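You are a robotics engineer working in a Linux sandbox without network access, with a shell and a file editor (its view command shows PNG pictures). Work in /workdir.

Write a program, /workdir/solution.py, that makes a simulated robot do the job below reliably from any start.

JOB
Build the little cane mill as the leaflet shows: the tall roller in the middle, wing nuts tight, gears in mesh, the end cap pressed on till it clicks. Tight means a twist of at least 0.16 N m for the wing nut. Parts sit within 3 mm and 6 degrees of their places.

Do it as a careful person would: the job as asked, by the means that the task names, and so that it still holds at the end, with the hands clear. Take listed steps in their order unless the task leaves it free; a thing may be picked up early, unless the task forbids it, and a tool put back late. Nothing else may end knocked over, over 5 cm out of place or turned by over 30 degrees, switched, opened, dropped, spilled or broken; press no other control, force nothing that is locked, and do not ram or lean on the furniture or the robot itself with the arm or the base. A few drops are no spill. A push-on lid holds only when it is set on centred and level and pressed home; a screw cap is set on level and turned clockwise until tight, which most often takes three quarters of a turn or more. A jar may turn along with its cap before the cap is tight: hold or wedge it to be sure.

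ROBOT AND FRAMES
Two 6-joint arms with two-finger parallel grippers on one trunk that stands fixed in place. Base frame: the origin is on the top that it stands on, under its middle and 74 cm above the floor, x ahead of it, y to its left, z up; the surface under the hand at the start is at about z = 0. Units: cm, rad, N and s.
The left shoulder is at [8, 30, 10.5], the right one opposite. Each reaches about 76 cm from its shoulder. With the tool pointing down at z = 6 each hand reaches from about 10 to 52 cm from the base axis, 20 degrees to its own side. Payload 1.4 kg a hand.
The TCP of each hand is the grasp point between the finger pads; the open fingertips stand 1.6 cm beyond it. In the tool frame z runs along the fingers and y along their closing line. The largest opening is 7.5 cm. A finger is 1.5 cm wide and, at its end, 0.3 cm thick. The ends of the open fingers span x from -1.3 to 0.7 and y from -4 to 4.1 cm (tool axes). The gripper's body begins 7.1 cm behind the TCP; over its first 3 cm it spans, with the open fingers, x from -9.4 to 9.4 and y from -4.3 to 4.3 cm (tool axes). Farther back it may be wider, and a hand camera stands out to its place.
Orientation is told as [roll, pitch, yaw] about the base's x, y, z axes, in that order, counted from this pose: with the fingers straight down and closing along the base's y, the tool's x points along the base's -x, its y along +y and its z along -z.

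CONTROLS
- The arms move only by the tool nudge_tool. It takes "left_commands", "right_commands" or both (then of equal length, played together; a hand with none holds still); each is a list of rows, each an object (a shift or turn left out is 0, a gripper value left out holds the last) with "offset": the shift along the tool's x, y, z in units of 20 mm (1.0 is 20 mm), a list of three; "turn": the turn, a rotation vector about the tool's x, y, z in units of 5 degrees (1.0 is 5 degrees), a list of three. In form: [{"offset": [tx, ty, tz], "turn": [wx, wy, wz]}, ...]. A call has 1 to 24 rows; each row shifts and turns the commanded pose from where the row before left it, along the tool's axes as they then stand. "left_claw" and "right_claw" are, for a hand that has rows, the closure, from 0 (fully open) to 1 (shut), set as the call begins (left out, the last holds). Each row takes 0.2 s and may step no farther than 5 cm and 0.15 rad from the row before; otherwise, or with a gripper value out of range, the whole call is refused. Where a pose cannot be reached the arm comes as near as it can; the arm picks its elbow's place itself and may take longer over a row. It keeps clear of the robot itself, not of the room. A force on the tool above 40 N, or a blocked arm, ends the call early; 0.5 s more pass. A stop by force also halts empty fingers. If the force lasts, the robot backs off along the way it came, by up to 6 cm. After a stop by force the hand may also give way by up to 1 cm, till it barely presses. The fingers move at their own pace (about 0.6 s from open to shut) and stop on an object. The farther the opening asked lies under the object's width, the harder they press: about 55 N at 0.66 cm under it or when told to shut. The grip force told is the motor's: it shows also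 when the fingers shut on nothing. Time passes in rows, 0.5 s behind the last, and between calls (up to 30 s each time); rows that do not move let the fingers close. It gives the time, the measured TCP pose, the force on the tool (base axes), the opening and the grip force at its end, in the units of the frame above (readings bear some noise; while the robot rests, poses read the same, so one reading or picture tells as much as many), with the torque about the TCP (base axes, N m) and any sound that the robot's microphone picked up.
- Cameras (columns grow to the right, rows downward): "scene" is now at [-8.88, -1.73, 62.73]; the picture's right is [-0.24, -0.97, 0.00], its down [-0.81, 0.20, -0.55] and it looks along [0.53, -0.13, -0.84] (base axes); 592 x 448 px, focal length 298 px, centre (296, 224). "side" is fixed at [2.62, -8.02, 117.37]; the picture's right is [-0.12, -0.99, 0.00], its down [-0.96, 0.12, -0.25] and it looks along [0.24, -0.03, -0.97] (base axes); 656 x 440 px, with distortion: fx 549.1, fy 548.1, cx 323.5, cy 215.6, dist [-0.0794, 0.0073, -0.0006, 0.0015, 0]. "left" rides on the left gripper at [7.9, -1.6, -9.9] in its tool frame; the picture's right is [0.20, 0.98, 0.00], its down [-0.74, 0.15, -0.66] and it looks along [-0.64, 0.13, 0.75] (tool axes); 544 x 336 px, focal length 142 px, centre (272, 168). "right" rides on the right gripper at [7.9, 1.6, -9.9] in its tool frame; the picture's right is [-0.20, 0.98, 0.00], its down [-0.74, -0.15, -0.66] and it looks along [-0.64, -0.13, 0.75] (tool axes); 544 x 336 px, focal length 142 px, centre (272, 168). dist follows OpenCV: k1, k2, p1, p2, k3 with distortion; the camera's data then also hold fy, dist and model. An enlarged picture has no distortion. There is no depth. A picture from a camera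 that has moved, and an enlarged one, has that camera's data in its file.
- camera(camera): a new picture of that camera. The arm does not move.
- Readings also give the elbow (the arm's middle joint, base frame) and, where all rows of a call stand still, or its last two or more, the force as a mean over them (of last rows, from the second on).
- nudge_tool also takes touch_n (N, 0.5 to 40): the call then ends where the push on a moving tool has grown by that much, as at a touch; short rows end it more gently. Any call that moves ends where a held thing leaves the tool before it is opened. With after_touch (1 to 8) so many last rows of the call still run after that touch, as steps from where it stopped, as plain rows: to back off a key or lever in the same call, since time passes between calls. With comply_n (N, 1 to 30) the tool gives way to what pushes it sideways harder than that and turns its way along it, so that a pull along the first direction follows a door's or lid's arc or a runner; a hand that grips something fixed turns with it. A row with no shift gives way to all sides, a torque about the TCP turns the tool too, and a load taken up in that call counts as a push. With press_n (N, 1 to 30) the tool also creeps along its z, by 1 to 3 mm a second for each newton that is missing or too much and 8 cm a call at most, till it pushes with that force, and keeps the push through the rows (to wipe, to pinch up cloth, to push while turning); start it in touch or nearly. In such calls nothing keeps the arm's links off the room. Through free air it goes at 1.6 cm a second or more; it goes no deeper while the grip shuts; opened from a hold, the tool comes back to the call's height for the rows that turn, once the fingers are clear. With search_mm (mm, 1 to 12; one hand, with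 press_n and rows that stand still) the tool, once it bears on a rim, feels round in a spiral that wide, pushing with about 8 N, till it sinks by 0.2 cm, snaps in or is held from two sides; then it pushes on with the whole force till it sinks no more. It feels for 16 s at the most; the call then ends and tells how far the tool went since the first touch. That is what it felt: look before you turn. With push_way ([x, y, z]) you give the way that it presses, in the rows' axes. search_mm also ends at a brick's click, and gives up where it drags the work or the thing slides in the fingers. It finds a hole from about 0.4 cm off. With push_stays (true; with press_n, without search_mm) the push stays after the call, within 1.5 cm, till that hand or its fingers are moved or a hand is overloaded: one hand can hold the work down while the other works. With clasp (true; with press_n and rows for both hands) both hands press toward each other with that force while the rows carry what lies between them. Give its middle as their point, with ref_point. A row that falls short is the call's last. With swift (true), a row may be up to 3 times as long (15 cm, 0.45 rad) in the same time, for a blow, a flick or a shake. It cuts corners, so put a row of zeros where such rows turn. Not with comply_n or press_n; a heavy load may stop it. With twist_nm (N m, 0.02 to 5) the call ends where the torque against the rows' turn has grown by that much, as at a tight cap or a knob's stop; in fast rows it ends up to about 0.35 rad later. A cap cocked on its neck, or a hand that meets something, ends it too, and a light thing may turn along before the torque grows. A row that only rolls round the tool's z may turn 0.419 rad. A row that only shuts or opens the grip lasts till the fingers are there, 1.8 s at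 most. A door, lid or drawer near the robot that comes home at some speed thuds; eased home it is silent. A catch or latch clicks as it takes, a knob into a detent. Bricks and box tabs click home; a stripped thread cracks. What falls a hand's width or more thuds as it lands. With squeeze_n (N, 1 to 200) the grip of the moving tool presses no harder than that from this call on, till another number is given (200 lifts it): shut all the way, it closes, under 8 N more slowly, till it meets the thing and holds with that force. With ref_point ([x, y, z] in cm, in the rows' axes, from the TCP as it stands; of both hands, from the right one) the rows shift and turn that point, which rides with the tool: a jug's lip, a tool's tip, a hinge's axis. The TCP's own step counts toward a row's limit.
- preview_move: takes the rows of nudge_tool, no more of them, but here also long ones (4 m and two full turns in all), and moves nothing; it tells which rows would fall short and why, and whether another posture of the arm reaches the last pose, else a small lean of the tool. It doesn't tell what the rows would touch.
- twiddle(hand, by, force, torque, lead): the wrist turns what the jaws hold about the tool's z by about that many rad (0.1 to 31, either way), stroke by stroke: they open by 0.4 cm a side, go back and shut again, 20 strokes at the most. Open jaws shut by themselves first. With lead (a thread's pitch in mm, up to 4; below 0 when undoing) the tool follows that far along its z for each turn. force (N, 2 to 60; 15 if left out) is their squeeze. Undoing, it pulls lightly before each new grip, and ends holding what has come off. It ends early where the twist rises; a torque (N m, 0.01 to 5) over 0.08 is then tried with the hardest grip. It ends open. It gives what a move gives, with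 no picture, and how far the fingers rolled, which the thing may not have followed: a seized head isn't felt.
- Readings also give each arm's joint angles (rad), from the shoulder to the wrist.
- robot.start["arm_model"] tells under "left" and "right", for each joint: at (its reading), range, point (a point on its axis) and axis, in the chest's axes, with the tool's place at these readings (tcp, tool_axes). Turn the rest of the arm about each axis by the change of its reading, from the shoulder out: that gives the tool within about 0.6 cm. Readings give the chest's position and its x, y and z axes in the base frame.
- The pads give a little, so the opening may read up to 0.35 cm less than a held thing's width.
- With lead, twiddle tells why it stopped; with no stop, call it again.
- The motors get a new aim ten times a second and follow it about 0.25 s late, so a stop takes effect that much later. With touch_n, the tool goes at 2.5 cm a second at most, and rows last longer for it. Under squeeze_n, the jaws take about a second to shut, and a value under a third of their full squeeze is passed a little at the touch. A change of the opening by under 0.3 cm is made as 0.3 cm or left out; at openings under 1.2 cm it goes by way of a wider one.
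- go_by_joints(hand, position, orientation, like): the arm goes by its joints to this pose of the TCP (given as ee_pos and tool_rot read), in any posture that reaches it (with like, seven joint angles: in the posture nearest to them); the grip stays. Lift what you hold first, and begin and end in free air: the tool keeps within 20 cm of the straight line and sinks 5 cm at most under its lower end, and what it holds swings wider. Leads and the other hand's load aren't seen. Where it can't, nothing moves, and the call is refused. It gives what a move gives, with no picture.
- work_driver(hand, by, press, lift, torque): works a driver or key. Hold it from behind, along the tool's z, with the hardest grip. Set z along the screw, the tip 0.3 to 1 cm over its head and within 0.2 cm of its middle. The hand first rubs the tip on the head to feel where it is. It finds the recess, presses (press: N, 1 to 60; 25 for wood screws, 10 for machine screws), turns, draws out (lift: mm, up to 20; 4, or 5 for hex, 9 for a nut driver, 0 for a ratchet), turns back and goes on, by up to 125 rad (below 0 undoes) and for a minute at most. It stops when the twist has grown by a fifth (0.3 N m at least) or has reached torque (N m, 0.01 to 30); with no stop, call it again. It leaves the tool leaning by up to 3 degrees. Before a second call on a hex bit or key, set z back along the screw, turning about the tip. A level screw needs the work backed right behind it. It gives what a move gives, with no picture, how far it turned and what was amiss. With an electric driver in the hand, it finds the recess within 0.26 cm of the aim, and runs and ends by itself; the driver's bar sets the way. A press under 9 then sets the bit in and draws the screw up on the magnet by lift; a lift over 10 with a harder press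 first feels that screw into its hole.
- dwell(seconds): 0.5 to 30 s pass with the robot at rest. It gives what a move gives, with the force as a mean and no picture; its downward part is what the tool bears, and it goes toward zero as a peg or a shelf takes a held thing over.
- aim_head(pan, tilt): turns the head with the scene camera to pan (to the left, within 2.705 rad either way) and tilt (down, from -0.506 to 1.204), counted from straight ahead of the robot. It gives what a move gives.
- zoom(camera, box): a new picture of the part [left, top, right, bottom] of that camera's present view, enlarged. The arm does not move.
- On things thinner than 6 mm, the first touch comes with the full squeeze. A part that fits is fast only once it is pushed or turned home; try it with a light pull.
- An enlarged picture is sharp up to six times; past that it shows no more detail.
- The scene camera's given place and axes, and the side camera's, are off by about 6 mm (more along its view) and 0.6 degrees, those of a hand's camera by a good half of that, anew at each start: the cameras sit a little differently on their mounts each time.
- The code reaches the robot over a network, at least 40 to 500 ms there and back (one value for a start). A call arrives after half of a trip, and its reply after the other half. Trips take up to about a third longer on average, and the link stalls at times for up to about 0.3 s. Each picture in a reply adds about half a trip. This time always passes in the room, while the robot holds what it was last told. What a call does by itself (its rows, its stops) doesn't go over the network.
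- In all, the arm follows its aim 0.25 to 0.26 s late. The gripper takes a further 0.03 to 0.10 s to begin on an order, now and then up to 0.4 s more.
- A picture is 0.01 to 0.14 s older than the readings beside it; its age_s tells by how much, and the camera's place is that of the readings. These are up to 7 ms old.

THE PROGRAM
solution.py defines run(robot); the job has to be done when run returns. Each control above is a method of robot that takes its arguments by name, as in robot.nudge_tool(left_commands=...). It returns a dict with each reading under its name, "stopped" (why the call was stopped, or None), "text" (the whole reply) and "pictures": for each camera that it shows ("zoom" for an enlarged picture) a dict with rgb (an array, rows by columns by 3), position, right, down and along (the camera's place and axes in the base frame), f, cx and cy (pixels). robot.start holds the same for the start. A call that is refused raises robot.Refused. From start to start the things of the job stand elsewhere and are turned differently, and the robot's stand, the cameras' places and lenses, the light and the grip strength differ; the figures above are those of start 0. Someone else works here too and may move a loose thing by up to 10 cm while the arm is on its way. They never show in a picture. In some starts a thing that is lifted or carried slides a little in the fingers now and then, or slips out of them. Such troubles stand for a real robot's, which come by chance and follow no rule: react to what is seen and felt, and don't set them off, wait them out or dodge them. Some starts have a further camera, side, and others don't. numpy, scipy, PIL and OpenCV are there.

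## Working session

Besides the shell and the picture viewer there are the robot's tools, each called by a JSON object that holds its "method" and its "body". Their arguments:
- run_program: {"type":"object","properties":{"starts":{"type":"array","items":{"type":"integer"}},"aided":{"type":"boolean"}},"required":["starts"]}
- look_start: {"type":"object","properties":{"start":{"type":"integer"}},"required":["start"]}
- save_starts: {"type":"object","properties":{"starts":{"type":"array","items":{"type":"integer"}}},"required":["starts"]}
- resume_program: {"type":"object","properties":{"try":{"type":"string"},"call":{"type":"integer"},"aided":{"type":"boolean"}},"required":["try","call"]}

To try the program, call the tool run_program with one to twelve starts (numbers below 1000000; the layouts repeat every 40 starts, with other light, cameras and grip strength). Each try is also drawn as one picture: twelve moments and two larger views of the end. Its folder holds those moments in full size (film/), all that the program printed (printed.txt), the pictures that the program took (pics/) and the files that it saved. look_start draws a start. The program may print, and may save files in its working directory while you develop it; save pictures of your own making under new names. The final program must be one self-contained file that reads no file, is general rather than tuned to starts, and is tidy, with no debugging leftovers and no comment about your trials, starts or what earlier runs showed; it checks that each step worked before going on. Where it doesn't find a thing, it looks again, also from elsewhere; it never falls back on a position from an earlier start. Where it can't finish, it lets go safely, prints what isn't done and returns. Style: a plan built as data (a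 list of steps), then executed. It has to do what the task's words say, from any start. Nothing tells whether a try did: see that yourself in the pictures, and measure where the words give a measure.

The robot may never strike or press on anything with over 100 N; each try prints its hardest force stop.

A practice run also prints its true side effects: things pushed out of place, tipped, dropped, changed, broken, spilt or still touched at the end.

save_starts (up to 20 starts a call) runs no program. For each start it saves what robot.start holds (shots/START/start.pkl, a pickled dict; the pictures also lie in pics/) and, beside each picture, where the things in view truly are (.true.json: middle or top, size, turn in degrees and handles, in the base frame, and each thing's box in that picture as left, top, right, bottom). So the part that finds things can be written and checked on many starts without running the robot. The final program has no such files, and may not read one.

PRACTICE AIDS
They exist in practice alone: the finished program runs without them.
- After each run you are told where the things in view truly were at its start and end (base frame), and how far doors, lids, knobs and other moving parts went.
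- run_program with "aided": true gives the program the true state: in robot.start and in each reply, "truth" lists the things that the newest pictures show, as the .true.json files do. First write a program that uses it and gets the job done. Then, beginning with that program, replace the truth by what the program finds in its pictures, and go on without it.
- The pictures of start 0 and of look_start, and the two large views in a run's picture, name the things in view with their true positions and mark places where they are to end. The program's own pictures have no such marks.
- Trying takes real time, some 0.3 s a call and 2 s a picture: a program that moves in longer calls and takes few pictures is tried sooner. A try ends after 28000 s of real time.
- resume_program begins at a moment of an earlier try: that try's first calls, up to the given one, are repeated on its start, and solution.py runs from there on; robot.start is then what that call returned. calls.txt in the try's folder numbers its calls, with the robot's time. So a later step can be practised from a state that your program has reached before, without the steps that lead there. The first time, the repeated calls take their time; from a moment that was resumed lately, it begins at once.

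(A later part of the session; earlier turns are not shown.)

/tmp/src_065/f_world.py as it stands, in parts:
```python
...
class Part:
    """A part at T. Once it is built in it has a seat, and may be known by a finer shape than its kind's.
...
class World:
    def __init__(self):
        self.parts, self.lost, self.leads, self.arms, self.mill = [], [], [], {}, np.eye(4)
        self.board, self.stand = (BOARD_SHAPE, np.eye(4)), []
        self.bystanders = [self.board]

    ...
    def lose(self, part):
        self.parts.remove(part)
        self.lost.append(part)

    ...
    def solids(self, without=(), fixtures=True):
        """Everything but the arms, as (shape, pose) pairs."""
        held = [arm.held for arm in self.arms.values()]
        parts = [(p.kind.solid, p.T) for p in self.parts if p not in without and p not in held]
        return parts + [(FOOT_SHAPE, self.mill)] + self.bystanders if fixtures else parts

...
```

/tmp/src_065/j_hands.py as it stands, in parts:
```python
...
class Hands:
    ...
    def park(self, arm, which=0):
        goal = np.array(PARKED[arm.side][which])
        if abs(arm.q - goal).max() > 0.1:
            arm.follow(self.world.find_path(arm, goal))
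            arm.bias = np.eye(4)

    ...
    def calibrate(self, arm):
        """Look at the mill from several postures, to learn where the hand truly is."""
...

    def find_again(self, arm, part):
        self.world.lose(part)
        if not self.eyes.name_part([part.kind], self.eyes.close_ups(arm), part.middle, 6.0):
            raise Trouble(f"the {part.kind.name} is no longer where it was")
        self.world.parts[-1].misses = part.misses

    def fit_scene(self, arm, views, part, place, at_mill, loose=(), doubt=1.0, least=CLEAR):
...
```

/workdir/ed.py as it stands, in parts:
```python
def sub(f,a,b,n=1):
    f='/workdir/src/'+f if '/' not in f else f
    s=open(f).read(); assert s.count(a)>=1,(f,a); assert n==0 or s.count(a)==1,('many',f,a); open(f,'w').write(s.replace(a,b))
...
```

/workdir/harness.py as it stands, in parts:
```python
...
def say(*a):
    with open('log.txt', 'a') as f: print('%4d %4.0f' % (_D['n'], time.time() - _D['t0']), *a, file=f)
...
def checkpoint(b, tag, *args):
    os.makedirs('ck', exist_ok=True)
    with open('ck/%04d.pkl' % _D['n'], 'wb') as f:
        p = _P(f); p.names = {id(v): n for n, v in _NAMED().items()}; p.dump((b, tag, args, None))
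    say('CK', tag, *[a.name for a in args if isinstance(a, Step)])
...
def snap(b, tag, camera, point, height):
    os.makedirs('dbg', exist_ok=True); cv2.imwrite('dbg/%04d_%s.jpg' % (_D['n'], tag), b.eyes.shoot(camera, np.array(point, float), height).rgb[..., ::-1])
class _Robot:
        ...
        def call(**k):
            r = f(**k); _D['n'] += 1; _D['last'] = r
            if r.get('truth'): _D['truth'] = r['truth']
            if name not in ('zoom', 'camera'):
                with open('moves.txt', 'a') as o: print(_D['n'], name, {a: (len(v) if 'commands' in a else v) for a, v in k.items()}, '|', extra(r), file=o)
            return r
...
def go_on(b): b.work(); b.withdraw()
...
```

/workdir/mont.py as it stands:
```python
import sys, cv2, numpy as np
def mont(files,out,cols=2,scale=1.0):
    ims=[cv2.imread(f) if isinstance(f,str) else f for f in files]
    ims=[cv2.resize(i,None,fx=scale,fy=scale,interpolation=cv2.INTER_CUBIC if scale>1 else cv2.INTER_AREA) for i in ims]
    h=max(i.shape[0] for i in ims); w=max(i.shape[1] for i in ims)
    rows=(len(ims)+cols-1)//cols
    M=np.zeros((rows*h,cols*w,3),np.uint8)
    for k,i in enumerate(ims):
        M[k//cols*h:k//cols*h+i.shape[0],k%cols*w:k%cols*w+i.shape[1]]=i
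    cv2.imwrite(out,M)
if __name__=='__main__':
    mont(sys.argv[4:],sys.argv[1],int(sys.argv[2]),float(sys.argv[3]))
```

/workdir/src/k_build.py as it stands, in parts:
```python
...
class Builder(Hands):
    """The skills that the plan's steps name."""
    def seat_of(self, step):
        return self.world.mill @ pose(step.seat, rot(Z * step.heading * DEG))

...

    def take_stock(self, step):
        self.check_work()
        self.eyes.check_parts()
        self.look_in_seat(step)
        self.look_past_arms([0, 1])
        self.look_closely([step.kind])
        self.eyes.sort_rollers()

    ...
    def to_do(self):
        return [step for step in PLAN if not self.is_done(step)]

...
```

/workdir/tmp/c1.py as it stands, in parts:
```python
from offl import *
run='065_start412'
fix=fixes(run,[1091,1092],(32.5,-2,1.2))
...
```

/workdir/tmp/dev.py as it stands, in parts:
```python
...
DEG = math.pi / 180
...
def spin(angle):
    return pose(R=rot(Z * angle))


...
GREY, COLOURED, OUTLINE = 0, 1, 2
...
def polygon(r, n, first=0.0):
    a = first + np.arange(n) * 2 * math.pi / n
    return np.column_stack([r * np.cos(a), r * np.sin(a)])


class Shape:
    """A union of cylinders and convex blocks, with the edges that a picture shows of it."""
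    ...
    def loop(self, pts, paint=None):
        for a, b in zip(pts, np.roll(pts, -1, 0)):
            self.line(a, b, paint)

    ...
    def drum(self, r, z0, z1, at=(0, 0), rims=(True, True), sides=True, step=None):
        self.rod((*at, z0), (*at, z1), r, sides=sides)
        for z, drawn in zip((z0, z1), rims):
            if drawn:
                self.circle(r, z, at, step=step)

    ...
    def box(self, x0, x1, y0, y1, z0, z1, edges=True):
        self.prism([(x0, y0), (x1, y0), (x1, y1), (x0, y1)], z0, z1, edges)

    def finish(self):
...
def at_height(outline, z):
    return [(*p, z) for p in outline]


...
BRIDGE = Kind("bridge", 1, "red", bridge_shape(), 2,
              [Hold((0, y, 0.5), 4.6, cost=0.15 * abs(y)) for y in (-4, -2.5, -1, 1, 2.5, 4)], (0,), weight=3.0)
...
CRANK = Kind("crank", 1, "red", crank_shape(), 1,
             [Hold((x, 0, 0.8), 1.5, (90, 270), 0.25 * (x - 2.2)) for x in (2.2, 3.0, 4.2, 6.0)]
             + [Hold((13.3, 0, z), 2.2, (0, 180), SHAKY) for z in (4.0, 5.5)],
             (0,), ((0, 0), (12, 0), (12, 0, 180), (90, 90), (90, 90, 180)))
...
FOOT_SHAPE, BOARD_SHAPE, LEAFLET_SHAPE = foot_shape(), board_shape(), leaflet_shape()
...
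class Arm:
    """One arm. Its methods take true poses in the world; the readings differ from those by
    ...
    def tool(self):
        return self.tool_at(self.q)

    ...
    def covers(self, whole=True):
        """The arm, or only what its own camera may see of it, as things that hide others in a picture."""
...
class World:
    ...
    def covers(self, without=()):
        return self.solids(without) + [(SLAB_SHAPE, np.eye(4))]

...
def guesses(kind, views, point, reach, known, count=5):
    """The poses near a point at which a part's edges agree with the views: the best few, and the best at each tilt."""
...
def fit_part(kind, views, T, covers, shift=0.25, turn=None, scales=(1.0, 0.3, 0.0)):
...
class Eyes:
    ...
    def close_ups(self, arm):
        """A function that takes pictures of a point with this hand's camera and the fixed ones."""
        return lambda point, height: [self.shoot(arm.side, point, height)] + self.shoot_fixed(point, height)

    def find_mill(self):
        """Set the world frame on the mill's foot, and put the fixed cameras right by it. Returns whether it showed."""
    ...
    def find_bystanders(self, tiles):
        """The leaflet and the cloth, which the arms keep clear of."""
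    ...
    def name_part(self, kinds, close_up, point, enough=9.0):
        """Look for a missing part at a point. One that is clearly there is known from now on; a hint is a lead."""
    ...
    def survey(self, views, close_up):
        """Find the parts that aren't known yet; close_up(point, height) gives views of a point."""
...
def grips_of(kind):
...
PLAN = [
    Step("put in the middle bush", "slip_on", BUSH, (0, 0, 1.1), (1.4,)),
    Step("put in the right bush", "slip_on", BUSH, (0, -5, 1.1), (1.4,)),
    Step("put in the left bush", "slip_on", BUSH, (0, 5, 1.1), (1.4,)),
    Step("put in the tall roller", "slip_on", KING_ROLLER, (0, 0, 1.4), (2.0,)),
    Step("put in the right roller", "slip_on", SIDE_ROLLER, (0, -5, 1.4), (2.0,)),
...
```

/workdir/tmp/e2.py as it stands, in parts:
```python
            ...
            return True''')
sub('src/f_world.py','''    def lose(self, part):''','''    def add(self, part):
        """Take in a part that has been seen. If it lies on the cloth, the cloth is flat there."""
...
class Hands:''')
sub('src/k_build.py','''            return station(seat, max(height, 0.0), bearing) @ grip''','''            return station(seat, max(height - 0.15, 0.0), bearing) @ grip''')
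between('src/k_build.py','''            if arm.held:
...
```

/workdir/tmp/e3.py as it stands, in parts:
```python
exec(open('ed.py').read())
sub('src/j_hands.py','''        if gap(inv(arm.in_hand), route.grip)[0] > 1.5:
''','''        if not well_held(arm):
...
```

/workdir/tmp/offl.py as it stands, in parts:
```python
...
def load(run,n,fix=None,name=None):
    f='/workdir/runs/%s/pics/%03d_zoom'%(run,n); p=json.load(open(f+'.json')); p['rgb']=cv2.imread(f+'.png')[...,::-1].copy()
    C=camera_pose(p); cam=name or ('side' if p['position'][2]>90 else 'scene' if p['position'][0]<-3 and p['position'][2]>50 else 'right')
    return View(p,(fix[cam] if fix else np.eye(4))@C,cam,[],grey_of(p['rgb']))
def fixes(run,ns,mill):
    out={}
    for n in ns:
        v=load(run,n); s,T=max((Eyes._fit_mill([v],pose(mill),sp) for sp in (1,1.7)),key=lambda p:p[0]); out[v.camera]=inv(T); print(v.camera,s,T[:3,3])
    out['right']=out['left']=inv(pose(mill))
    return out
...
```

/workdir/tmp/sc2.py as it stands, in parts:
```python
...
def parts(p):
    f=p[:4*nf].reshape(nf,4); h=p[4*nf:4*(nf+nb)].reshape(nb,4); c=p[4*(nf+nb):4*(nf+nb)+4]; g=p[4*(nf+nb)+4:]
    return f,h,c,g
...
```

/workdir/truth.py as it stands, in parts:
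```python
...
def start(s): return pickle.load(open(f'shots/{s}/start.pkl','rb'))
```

View /workdir/tmp/m.png

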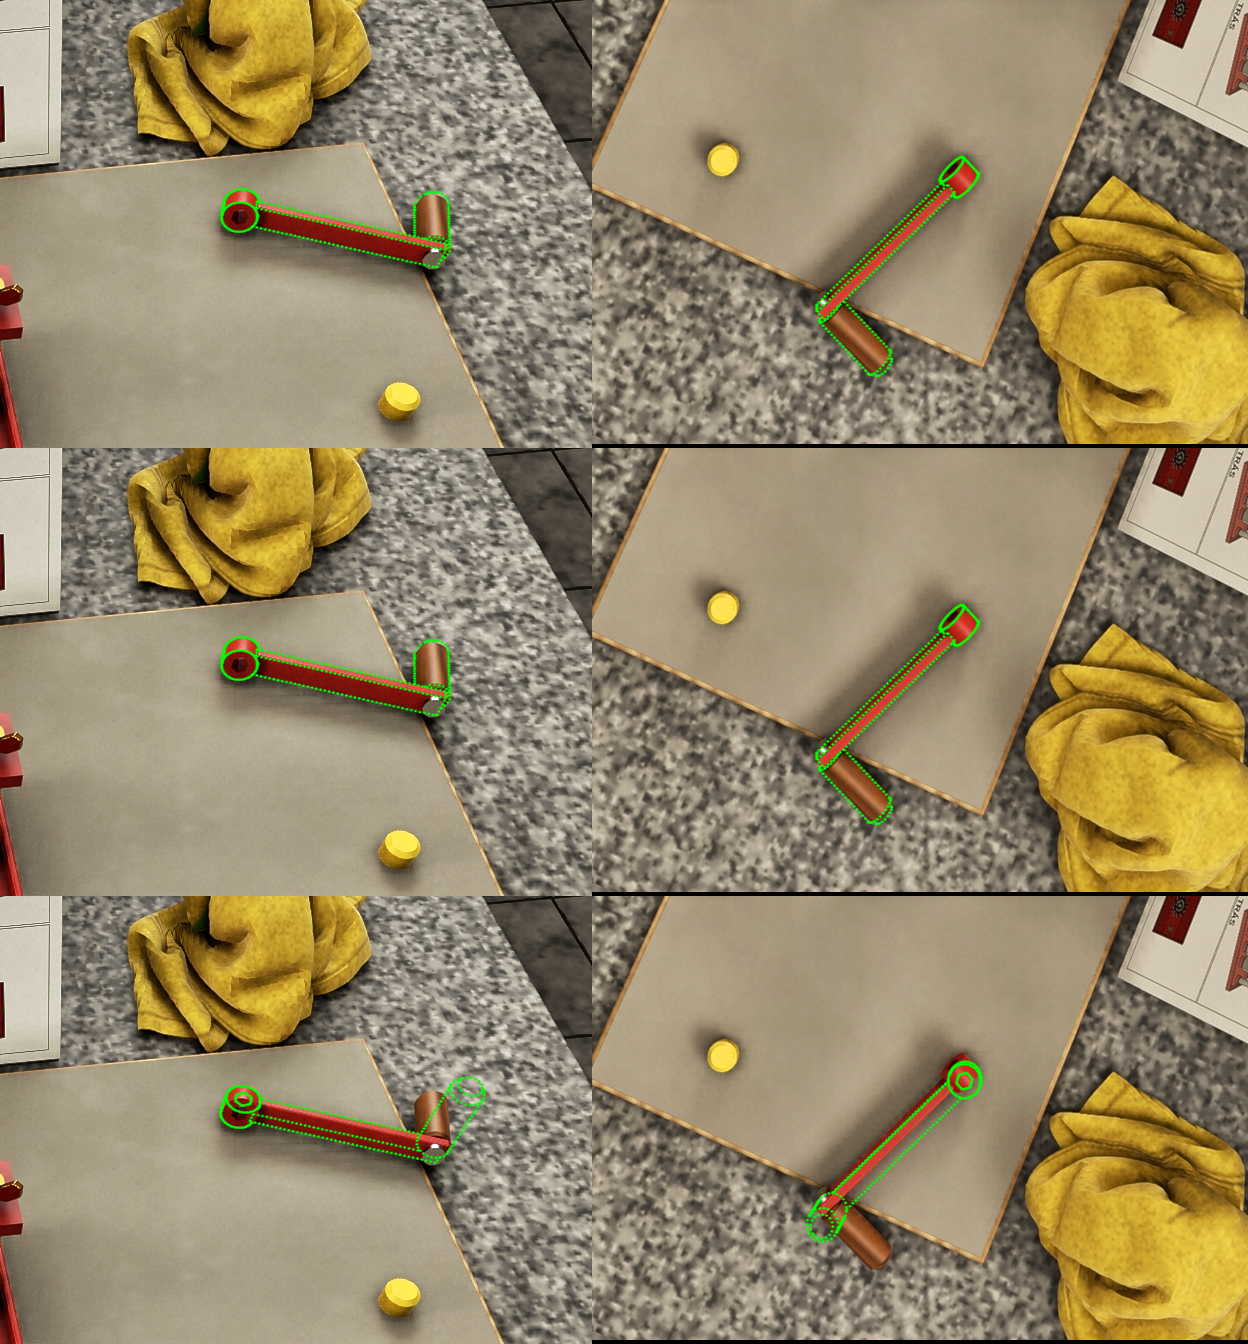

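```bash
cd /workdir && cat > tmp/c2.py <<'E'
from offl import *
run='065_start412'
fix=fixes(run,[1091,1092],(32.5,-2,1.2))
w=World()
views=[load(run,n,fix) for n in (1107,1108)]
point=np.array([45.7-32.5,-41.2+2,1.2])
T=guesses(CRANK,views,point,1.2+0.25*BRIDGE.shape.radius,[])[0]
def shape(r,top,x):
    s = Shape(0.15, COLOURED)
    s.box(0.9, 13.9, -0.75, 0.75, 0.4, 1.2)
    s.drum(r, 1.2, top, (x, 0))
    s.drum(r-0.3, top, top+0.5, (x, 0), (False, True), False)
    s.step = 0.07
    s.drum(1.2, 0, 1.6)
    s.loop(at_height(polygon(0.612, 6, 30 * DEG), 1.6))
    return s.finish()
import dataclasses
fit,T=fit_part(CRANK,views,T,w.covers())
for r in (0.85,0.9,0.95,1.0,1.05,1.1):
  for x in (13.1,13.2,13.3):
    k=dataclasses.replace(CRANK,shape=shape(r,6.5,x),solid=None,pattern=None)
    fit,_=fit_part(k,views,T,w.covers(),scales=(0.3,0,0)); print(r,x,np.round(fit.support,3))
a=cv2.imread('/workdir/runs/%s/pics/1116_zoom.png'%run); b=cv2.imread('/workdir/runs/%s/pics/1127_zoom.png'%run); c=cv2.imread('/workdir/runs/%s/pics/1061_zoom.png'%run)
cv2.imwrite('m.png',np.hstack([cv2.resize(x,None,fx=3,fy=3,interpolation=cv2.INTER_CUBIC) for x in (b[260:440,220:400],c[220:400,320:500])]))
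E
export OMP_NUM_THREADS=1 OPENBLAS_NUM_THREADS=1; python3 tmp/c2.py
```

```text
scene 0.43244186508861365 [32.94 -1.36 -0.73]
side 0.37862441449252804 [32.5  -1.24  0.56]
0.85 13.1 [0.58 0.54]
0.85 13.2 [0.55 0.51]
0.85 13.3 [0.54 0.52]
0.9 13.1 [0.58 0.53]
0.9 13.2 [0.57 0.51]
0.9 13.3 [0.54 0.52]
0.95 13.1 [0.58 0.53]
0.95 13.2 [0.57 0.52]
0.95 13.3 [0.56 0.53]
1.0 13.1 [0.57 0.53]
1.0 13.2 [0.57 0.54]
1.0 13.3 [0.57 0.53]
1.05 13.1 [0.54 0.54]
1.05 13.2 [0.58 0.54]
1.05 13.3 [0.6  0.52]
1.1 13.1 [0.55 0.53]
1.1 13.2 [0.58 0.53]
1.1 13.3 [0.6  0.52]
```

View /workdir/tmp/m.png

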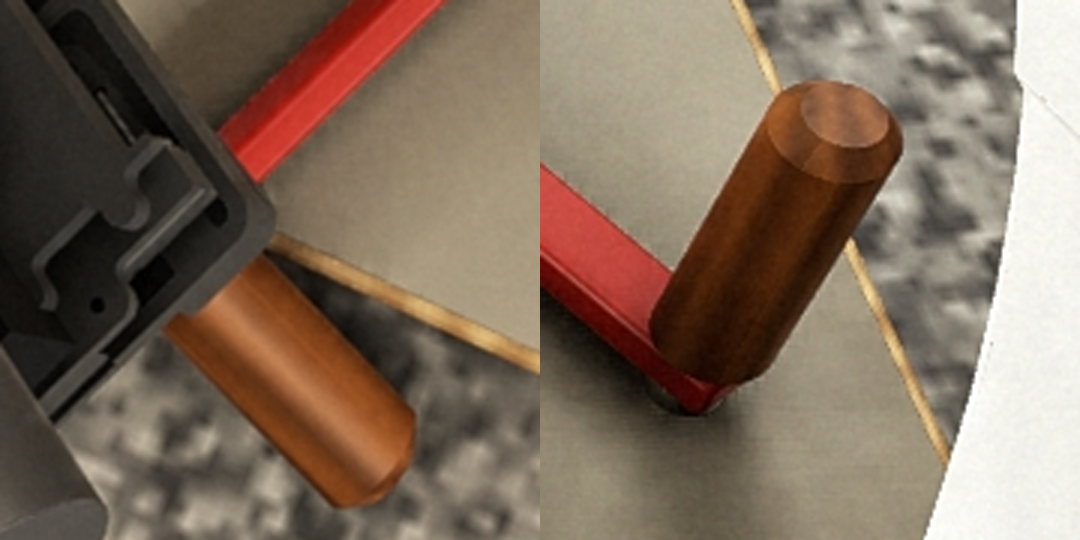

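{"method": "save_starts", "body": {"starts": [412]}}

```text
shots/412: start.pkl, pics/000_scene.true.json, pics/000_right.true.json, pics/000_left.true.json, pics/000_side.true.json
```

```bash
cd /workdir && python3 - <<'E'
from ed import sub
sub('src/f_world.py','''        self.board, self.stand = (BOARD_SHAPE, np.eye(4)), []
''','''        self.board, self.stand, self.shunned = (BOARD_SHAPE, np.eye(4)), [], []
''')
sub('src/f_world.py','''        return parts + [(FOOT_SHAPE, self.mill)] + self.bystanders if fixtures else parts''','''        return parts + [(FOOT_SHAPE, self.mill)] + self.bystanders + self.shunned if fixtures else parts''')
sub('src/j_hands.py','''    def find_again(self, arm, part):
        self.world.lose(part)
        if not self.eyes.name_part([part.kind], self.eyes.close_ups(arm), part.middle, 6.0):
''','''    def find_again(self, arm, part):
        """Look for a part where it was. If it isn't made out, the hand still keeps clear of that place as it leaves."""
        self.world.lose(part)
        if not self.eyes.name_part([part.kind], self.eyes.close_ups(arm), part.middle, 6.0):
            self.world.shunned.append((part.kind.solid, part.T))
''')
sub('src/k_build.py','''    def take_stock(self, step):
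''','''    def take_stock(self, step):
        self.world.shunned = []
''')
E
cat >> harness.py <<'E'
def rebuild(robot, start, done, turns={}):
    """A builder for a resumed unaided try: `done` steps are built in, arms parked."""
    robot.start = pickle.load(open('/workdir/shots/%d/start.pkl' % start, 'rb'))
    b = Builder(robot); b.link.call('dwell', seconds=0.5)
    assert b.eyes.find_mill()
    for i, s in enumerate(PLAN[:done]):
        if s.skill != 'screw_on':
            T = b.seat_of(s) @ spin(turns.get(i, 0) * DEG); b.world.parts.append(Part(s.kind, T, T, tight=True))
    tiles = b.eyes.tiles(); b.eyes.find_bystanders(tiles); b.eyes.survey(tiles, b.eyes.shoot_fixed)
    for arm in b.world.arms.values(): b.calibrate(arm)
    for arm in b.world.arms.values(): b.park(arm)
    checkpoint(b, 'rebuilt')
    return b
E
cat > exp/crank.py <<'E'
def experiment(robot):
    b = rebuild(robot, 412, 16, {10: -41, 12: 67})
    global ATTEMPTS
    ATTEMPTS = 4
    setop = Arm.set_opening
    def noted(self, opening, **k):
        r = setop(self, opening, **k)
        if opening == 0.0 and not self.held:
            for cam in ('scene', 'side', self.side): snap(b, 'grip_' + cam, cam, self.tool[:3, 3], 12)
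            say('CLOSED', self.opening)
            if 1.6 < self.opening < 2.9 and b.to_do()[0].kind is CRANK:
                g = grips_of(CRANK); g.widths[g.widths > 1.55] = round(self.opening + 0.1, 1)
        return r
    Arm.set_opening = noted
    go_on(b)
E
python3 build.py dev exp/crank.py; grep -n "shunned" src/*.py
```

```text
3102 lines
src/f_world.py:32:        self.board, self.stand, self.shunned = (BOARD_SHAPE, np.eye(4)), [], []
src/f_world.py:98:        return parts + [(FOOT_SHAPE, self.mill)] + self.bystanders + self.shunned if fixtures else parts
src/j_hands.py:215:            self.world.shunned.append((part.kind.solid, part.T))
src/k_build.py:277:        self.world.shunned = []
```

{"method": "resume_program", "body": {"try": "065_start412", "call": 1048, "aided": true}}

```text
start 412: the program ran to its end; ended at 2685 s after 586 calls; force stops 0; side effects: none; picture: runs/067_start412/film.png
truly, at the start (base frame, cm): bronze bush middle [42.2, 37.4, 2.4], turned 11.0 degrees; side roller middle [52.6, 51.5, 2.3], turned 0.0 degrees; iron gear middle [47.8, -23.1, 2.4], turned 115.0 degrees; bronze bush middle [22.5, 33.2, 2.4], turned 130.0 degrees; king roller middle [46.5, 18.0, 8.9], turned -90.0 degrees; iron gear middle [38.1, -42.7, 2.4], turned 34.0 degrees; bronze bush middle [32.1, 16.4, 2.4], turned -12.0 degrees; side roller middle [51.3, 29.0, 7.1], turned 48.0 degrees; iron gear middle [46.5, -40.0, 2.4], turned -90.0 degrees; spacer tube middle [27.0, 26.0, 5.0], turned -90.0 degrees; spacer tube middle [27.0, 18.0, 5.0], turned -90.0 degrees; bridge plate middle [47.5, -2.0, 2.5], turned -90.0 degrees; mill crank middle [35.2, -25.2, 4.7], turned -115.0 degrees; wing nut middle [18.6, -18.7, 1.3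], turned 174.0 degrees; wing nut middle [24.4, -29.8, 2.3], turned -168.0 degrees; end cap middle [29.2, -40.0, 2.0], turned 165.0 degrees
truly, at the end (base frame, cm): bronze bush middle [32.4, -6.9, 3.5], turned 11.0 degrees; side roller middle [32.2, 3.2, 8.5], turned -165.0 degrees; iron gear middle [32.2, 3.2, 13.5], turned 135.0 degrees; bronze bush middle [32.2, 3.1, 3.5], turned 61.0 degrees; king roller middle [32.3, -1.9, 10.2], turned -148.0 degrees; iron gear middle [32.3, -1.9, 13.5], turned 33.0 degrees; bronze bush middle [32.3, -1.9, 3.5], turned -44.0 degrees; side roller middle [32.4, -6.8, 8.5], turned -43.0 degrees; iron gear middle [32.4, -6.8, 13.5], turned -43.0 degrees; spacer tube middle [32.2, 8.9, 7.5], turned -103.0 degrees; spacer tube middle [32.4, -12.7, 7.5], turned 0.0 degrees; bridge plate middle [32.3, -1.9, 11.8], turned -89.0 degrees; mill crank middle [45.7, -41.2, 1.9], turned -114.0 degrees; wing nut middle [32.1, 8.9, 13.3], turned 158.0 degrees; wing nut middle [32.4, -12.7, 13.3], turned -131.0 degrees; end cap middle [29.2, -40.0, 2.0], turned 165.0 degrees
1782 s, put on the crank: the grip on the crank missed. Clearing up and looking again.
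1800 s, put on the crank: the wing nut is no longer in its place. Clearing up and looking again.
1815 s, start the right wing nut: the wing nut is no longer in its place. Clearing up and looking again.
2114 s, start the left wing nut: the wing nut is no longer where it was. Clearing up and looking again.
2354 s, start the left wing nut: the wing nut is no longer where it was. Clearing up and looking again.
2401 s, start the left wing nut: the wing nut slipped out of the fingers. Clearing up and looking again.
```

```bash
cd /workdir; cut -c1-220 runs/067_start412/log.txt | grep -v " cal " | sed -n 1,90p
```

```text
   6    7 foot scene 0.49 [32.94 -1.36 -0.69] [32.25 -1.25  1.2 ] -0.1 0.0
   9   10 foot side 0.51 [32.47 -1.24  0.56] [32.25 -1.25  1.2 ] -0.2 0.0
  25   26    [ 11.9 -35.6   1.2] crank score 0.48 worth 19.2 [  8.31 -36.95   1.76] 81 [300, 300]
  27   29    [ -3.4 -37.7   1.2] end cap score 0.47 worth 7.9 [ -3.3  -37.95   0.77] 1 [261, 226]
  30   37 fingers left 0.45 [-0.83  2.88  0.37 -0.62 -0.15 -0.72]
  34   44 fingers left 0.47 [-0.32  2.79 -0.6  -0.31 -0.42 -0.92]
  37   53 fingers left 0.46 [ 0.12 -3.04  1.03 -0.22 -0.17  1.09]
  41   63 fingers left 0.47 [ 0.19  2.7   0.63 -0.63  0.06 -0.51]
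  45   71 fingers left 0.44 [ 0.67  2.64 -0.01 -0.39 -0.02 -0.73]
  48   79 fingers left 0.48 [ 0.11  2.96  1.27 -0.49 -0.18 -0.36]
  51   85 fingers left 0.42 [ 0.19 -3.33  0.27  0.29 -0.27  0.61]
  52   92 misfits [0.64 1.01 0.36 0.36 0.61 1.01]
  52   92 errors [-1.7   0.76 -0.15  0.6  -0.61 -0.1  -0.26 -0.   -0.16 -1.52 -0.74  0.76 -1.79  0.35  1.68 -0.36  0.36  0.09  0.42 -0.09 -0.13]
  58  112 fingers right 0.47 [ 1.05 -3.19 -0.23  0.67  0.5   0.66]
  61  120 fingers right 0.47 [ 2.09 -2.82 -1.93  0.69  0.03  0.92]
  64  129 fingers right 0.41 [ 1.17  2.81 -1.33 -0.16 -0.51 -0.55]
  68  138 fingers right 0.48 [ 0.82 -3.45 -0.63  0.12 -0.64  0.74]
  71  144 fingers right 0.44 [ 0.62 -3.35  0.39 -0.17 -0.85  0.62]
  75  153 fingers right 0.47 [ 0.2  -3.45  0.37 -0.16 -0.13  0.76]
  76  160 misfits [0.94 0.66 0.66 0.78 0.56 0.12]
  76  160 errors [-1.24  0.49 -0.15 -0.27 -0.79 -0.08 -0.21  0.23 -0.15 -0.91 -0.64  1.08  1.84  0.14 -0.75  0.3   0.94  0.15  0.22  0.41  0.19]
  78  171 CK rebuilt
  78  171 CK step put on the crank
  80  174 turn king roller ['-33:0.21', '-5:0.41', '-2:0.43', '-1:0.44', '2:0.42', '8:0.37'] -> -0.6 [273, 102]
  80  191 route put on the crank right 14.3 [  8.31 -36.95   1.76] tilt 81 w 2.20 lean 26 [13.3   0.44  6.1 ]
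  85  211 sight crank [0.52 0.53 0.63] [450, 296, 450] part [ 0.01  0.03 -0.06] tool [-0.04  0.24  0.05]
  91  218 at grip None [0.13 0.04 0.08] open 4.00/4.00 [-0.4, -0.4, 1.3]
  95  222 CLOSED 0.0
  95  222 gripped 0.00 of 2.20 39.0 [-1.4, -0.2, -0.1]
 100  228    [  8.34 -36.94   1.78] crank score 0.52 worth 37.8 [  8.31 -36.95   1.8 ] 80 [300, 290, 232]
 100  228 TROUBLE the grip on the crank missed 
 100  228 CK step put on the crank
 104  238 mill 0.71 [244, 306] [ 0.01  0.   -0.01] 0.00
 104  238    still wing nut 0.23 [205, 210] [-0.07  0.03 -0.01]
 104  238    still wing nut 0.23 [204, 218] [-0.03  0.   -0.04]
 109  246    still wing nut 0.23 [300, 300, 300] [-0.07  0.03  0.  ]
 109  246 TROUBLE the wing nut is no longer in its place 
 109  246 CK step start the right wing nut
 112  253 mill 0.70 [256, 306] [ 0.01  0.   -0.01] 0.00
 112  253    still wing nut 0.23 [204, 218] [-0.03  0.   -0.03]
 117  261    still wing nut 0.25 [300, 300, 300] [-0.04 -0.   -0.02]
 117  261 TROUBLE the wing nut is no longer in its place 
 117  261 CK step start the right wing nut
 120  267 mill 0.68 [268, 318] [ 0.01  0.   -0.01] 0.01
 122  269    still end cap 0.49 [261, 226] [ 0.01 -0.   -0.01]
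 124  271    still crank 0.47 [300, 300] [-0.    0.    0.02]
 129  282 in seat? 0.38 [-0.06  0.07 -0.24] [   0.23    2.26 -130.44]
 144  303    [ 12.2 -45.8   0. ] wing nut score 0.16 worth 0.6 [ 13.02 -46.08   0.34] 20 [206, 196]
 146  309    [ 21.2 -38.    0. ] wing nut score 0.31 worth 1.2 [ 20.04 -36.76   1.75] 32 [222, 262]
 148  315    [-5.8 27.7  1.2] wing nut score 0.11 worth -5.0 [-6.43 27.65  0.55] 126 [239, 219]
 150  321    [-5.8 19.6  1.2] wing nut score 0.10 worth -5.2 [-5.49 20.    1.39] 24 [219, 214]
 152  327    [ 21.5 -31.4   0. ] wing nut score 0.26 worth -2.7 [ 22.64 -32.86  -0.73] 92 [111, 195]
 154  333    [11.9 12.4  1.2] wing nut score 0.13 worth -2.6 [10.62 12.68  1.31] 46 [67, 216]
 170  355    [ 12.2 -45.8   0. ] wing nut score 0.14 worth 1.1 [ 12.07 -46.31  -0.19] 46 [198, 229]
 172  361    [ 21.2 -38.    0. ] wing nut score 0.31 worth 1.0 [ 20.05 -36.78   1.65] 25 [218, 262]
 174  367    [-5.8 27.7  1.2] wing nut score 0.12 worth -4.7 [-6.43 27.66  0.56] 126 [240, 218]
 176  373    [-5.8 19.6  1.2] wing nut score 0.11 worth -5.1 [-5.46 20.02  1.33] 3 [222, 260]
 178  379    [ 21.2 -31.7   0. ] wing nut score 0.26 worth -3.1 [ 22.64 -32.86  -0.76] 92 [107, 197]
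 180  384    [11.9 12.4  1.2] wing nut score 0.12 worth -2.6 [10.51 12.47  1.27] 53 [56, 230]
 187  400    [-5.5 19.6  1.2] wing nut score 0.10 worth -5.0 [-5.78 19.02  1.3 ] 125 [300, 190, 51]
 190  409    [-11.8  10.    1.2] wing nut score 0.18 worth -7.2 [-12.12  10.19   0.61] 21 [208, 300, 219]
 193  417    [-11.8  13.9   1.2] wing nut score 0.20 worth -5.4 [-13.04  14.72   1.31] 46 [300, 300, 222]
 202  441    [ 19.7 -30.8   1.2] wing nut score 0.19 worth -5.6 [ 21.48 -29.69   0.53] 85 [193, 206, 209]
 205  449    [-12.4 -14.6   1.2] wing nut score 0.14 worth -10.3 [-13.32 -15.86   0.6 ] 82 [300, 300, 246]
 208  458    [-12.4  -9.8   1.2] wing nut score 0.18 worth -4.1 [-12.43 -10.54   1.51] 48 [300, 300, 201]
 224  496    [ 11.  -45.8   0. ] wing nut score 0.27 worth 4.9 [ 12.33 -45.9    0.54] 119 [300, 199, 0]
 227  504    [ 26.6 -44.6   0. ] wing nut score 0.36 worth -2.6 [ 28.17 -44.43  -0.07] 86 [134, 75, 43]
 233  517    [ 22.1 -30.8   0. ] wing nut score 0.22 worth -1.5 [ 23.51 -31.04  -0.25] 34 [300, 218, 0]
 243  544    [-4.9 20.2  1.2] wing nut score 0.11 worth -7.5 [-5.48 19.98  1.37] 24 [213, 231, 226]
 243  544 CK step tighten the right wing nut
 251  565 seen wing nut [0.16 0.53] [0.16 0.   0.  ] [421, 0, 0] place [ 0.1  -0.   -0.01] [ 0.41 -0.63 -1.06] tool [ 0.02 -0.12  0.15] 0.4
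 251  566 seen wing nut [0.46 0.53] [0.46 0.   0.  ] [397, 0, 0] place [ 0.02 -0.11 -0.57] [ 2.73 -1.19 -0.37] tool [-0.01 -0.    0.02] 0.1
 254  587   stop stopped in row 5 (right hand): the torque grew by the amount asked; the commanded pose is now the measured one [0.0, -0.02, -0.06] 69
 255  595 stroke 72..66 w 1.57 h 0.55 [0.0, -0.15, 0.39] 
 261  623 seen wing nut [0.45 0.51] [0.44 0.54 0.  ] [373, 58, 0] place [-0.02 -0.05 -0.02] [-0.56  0.23  4.15] tool [-0.07  0.09  0.04] 0.3
 261  623 TRUE 
 263  626 mill 0.67 [232, 207] [-0.    0.   -0.01] -0.05
 263  626 CK step start the left wing nut
 263  683 route start the left wing nut right 29.5 [ 12.33 -45.9    0.54] tilt 119 w 4.05 lean 10 [ 0.34 -1.19  1.02]
 269  714 sight wing nut [0.22 0.15 0.03] [422, 133, 34] part [ 0.02  0.03 -0.01] tool [-0.15 -0.64  0.51]
 272  721    [ 12.33 -45.9    0.54] wing nut score 0.13 worth 0.1 [ 12.85 -47.21  -0.1 ] 11 [300, 127, 0]
 272  721 TROUBLE the wing nut is no longer where it was 
 272  721 CK step start the left wing nut
 276  731 mill 0.69 [256, 318] [ 0.01  0.   -0.01] 0.01
 278  733    still end cap 0.48 [261, 226] [ 0.01 -0.   -0.01]
 280  735    still crank 0.47 [300, 300] [-0.    0.    0.02]
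 284  744 in seat? 0.38 [-0.02 -0.07 -0.48] [  0.38  -0.13 -23.51]
 299  766    [ 12.2 -45.8   0. ] wing nut score 0.13 worth -0.1 [ 12.18 -46.35  -0.26] 48 [214, 231]
 301  772    [-5.8 27.7  1.2] wing nut score 0.09 worth -5.3 [-6.12 27.63  2.05] 129 [211, 221]
 303  779    [ 21.2 -38.    0. ] wing nut score 0.31 worth 1.3 [ 20.04 -36.75   1.76] 32 [223, 262]
```

```bash
cd /workdir && D=runs/067_start412/dbg; ls $D | sed -n 1,40p | tr '\n' ' '; python3 mont.py tmp/m.png 1 0.8 $D/0085_sight.jpg $D/0093_grip_scene.jpg $D/0094_grip_side.jpg
```

```text
0031_cal.jpg 0035_cal.jpg 0038_cal.jpg 0042_cal.jpg 0046_cal.jpg 0049_cal.jpg 0052_cal.jpg 0059_cal.jpg 0062_cal.jpg 0065_cal.jpg 0069_cal.jpg 0072_cal.jpg 0076_cal.jpg 0080_turn.jpg 0085_sight.jpg 0092_grip_scene.jpg 0093_grip_side.jpg 0094_grip_right.jpg 0251_held.jpg 0261_held.jpg 0269_sight.jpg 0404_sight.jpg 0426_sight.jpg 0432_grip_scene.jpg 0433_grip_side.jpg 0434_grip_left.jpg 0571_sight.jpg 0578_grip_scene.jpg 0579_grip_side.jpg 0580_grip_right.jpg [ WARN:0@0.010] global loadsave.cpp:275 findDecoder imread_('runs/067_start412/dbg/0093_grip_scene.jpg'): can't open/read file: check file path/integrity
[ WARN:0@0.010] global loadsave.cpp:275 findDecoder imread_('runs/067_start412/dbg/0094_grip_side.jpg'): can't open/read file: check file path/integrity
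Traceback (most recent call last):
  File "/workdir/mont.py", line 12, in <module>
    mont(sys.argv[4:],sys.argv[1],int(sys.argv[2]),float(sys.argv[3]))
    ~~~~^^^^^^^^^^^^^^^^^^^^^^^^^^^^^^^^^^^^^^^^^^^^^^^^^^^^^^^^^^^^^^
  File "/workdir/mont.py", line 4, in mont
    ims=[cv2.resize(i,None,fx=scale,fy=scale,interpolation=cv2.INTER_CUBIC if scale>1 else cv2.INTER_AREA) for i in ims]
         ~~~~~~~~~~^^^^^^^^^^^^^^^^^^^^^^^^^^^^^^^^^^^^^^^^^^^^^^^^^^^^^^^^^^^^^^^^^^^^^^^^^^^^^^^^^^^^^^^
cv2.error: OpenCV(4.12.0) /io/opencv/modules/imgproc/src/resize.cpp:4208: error: (-215:Assertion failed) !ssize.empty() in function 'resize'
```

View /workdir/tmp/m.png

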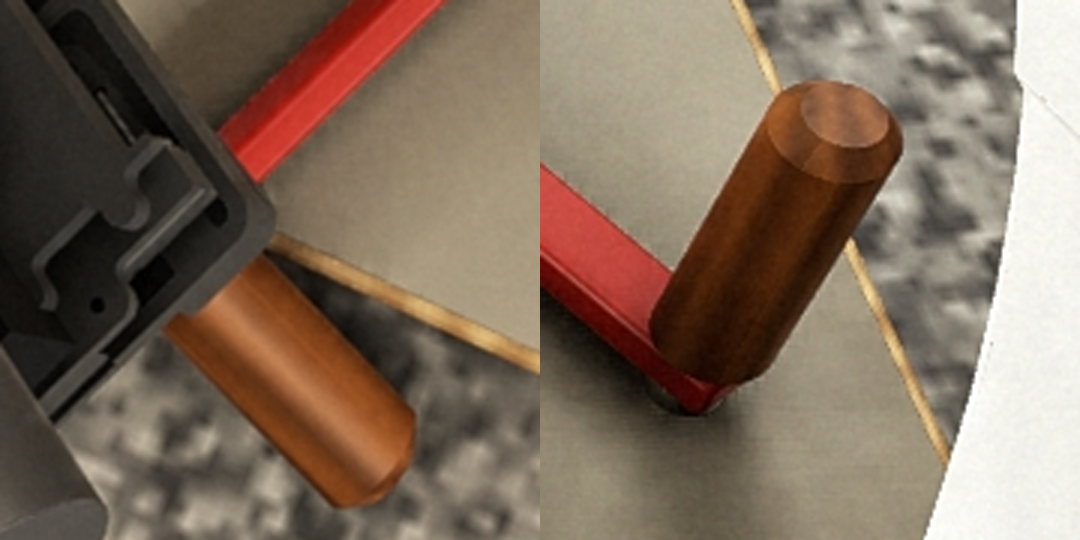

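```bash
cd /workdir && D=runs/067_start412/dbg; python3 mont.py tmp/m.png 1 0.8 $D/0085_sight.jpg $D/0092_grip_scene.jpg
```

```text
(no output)
```

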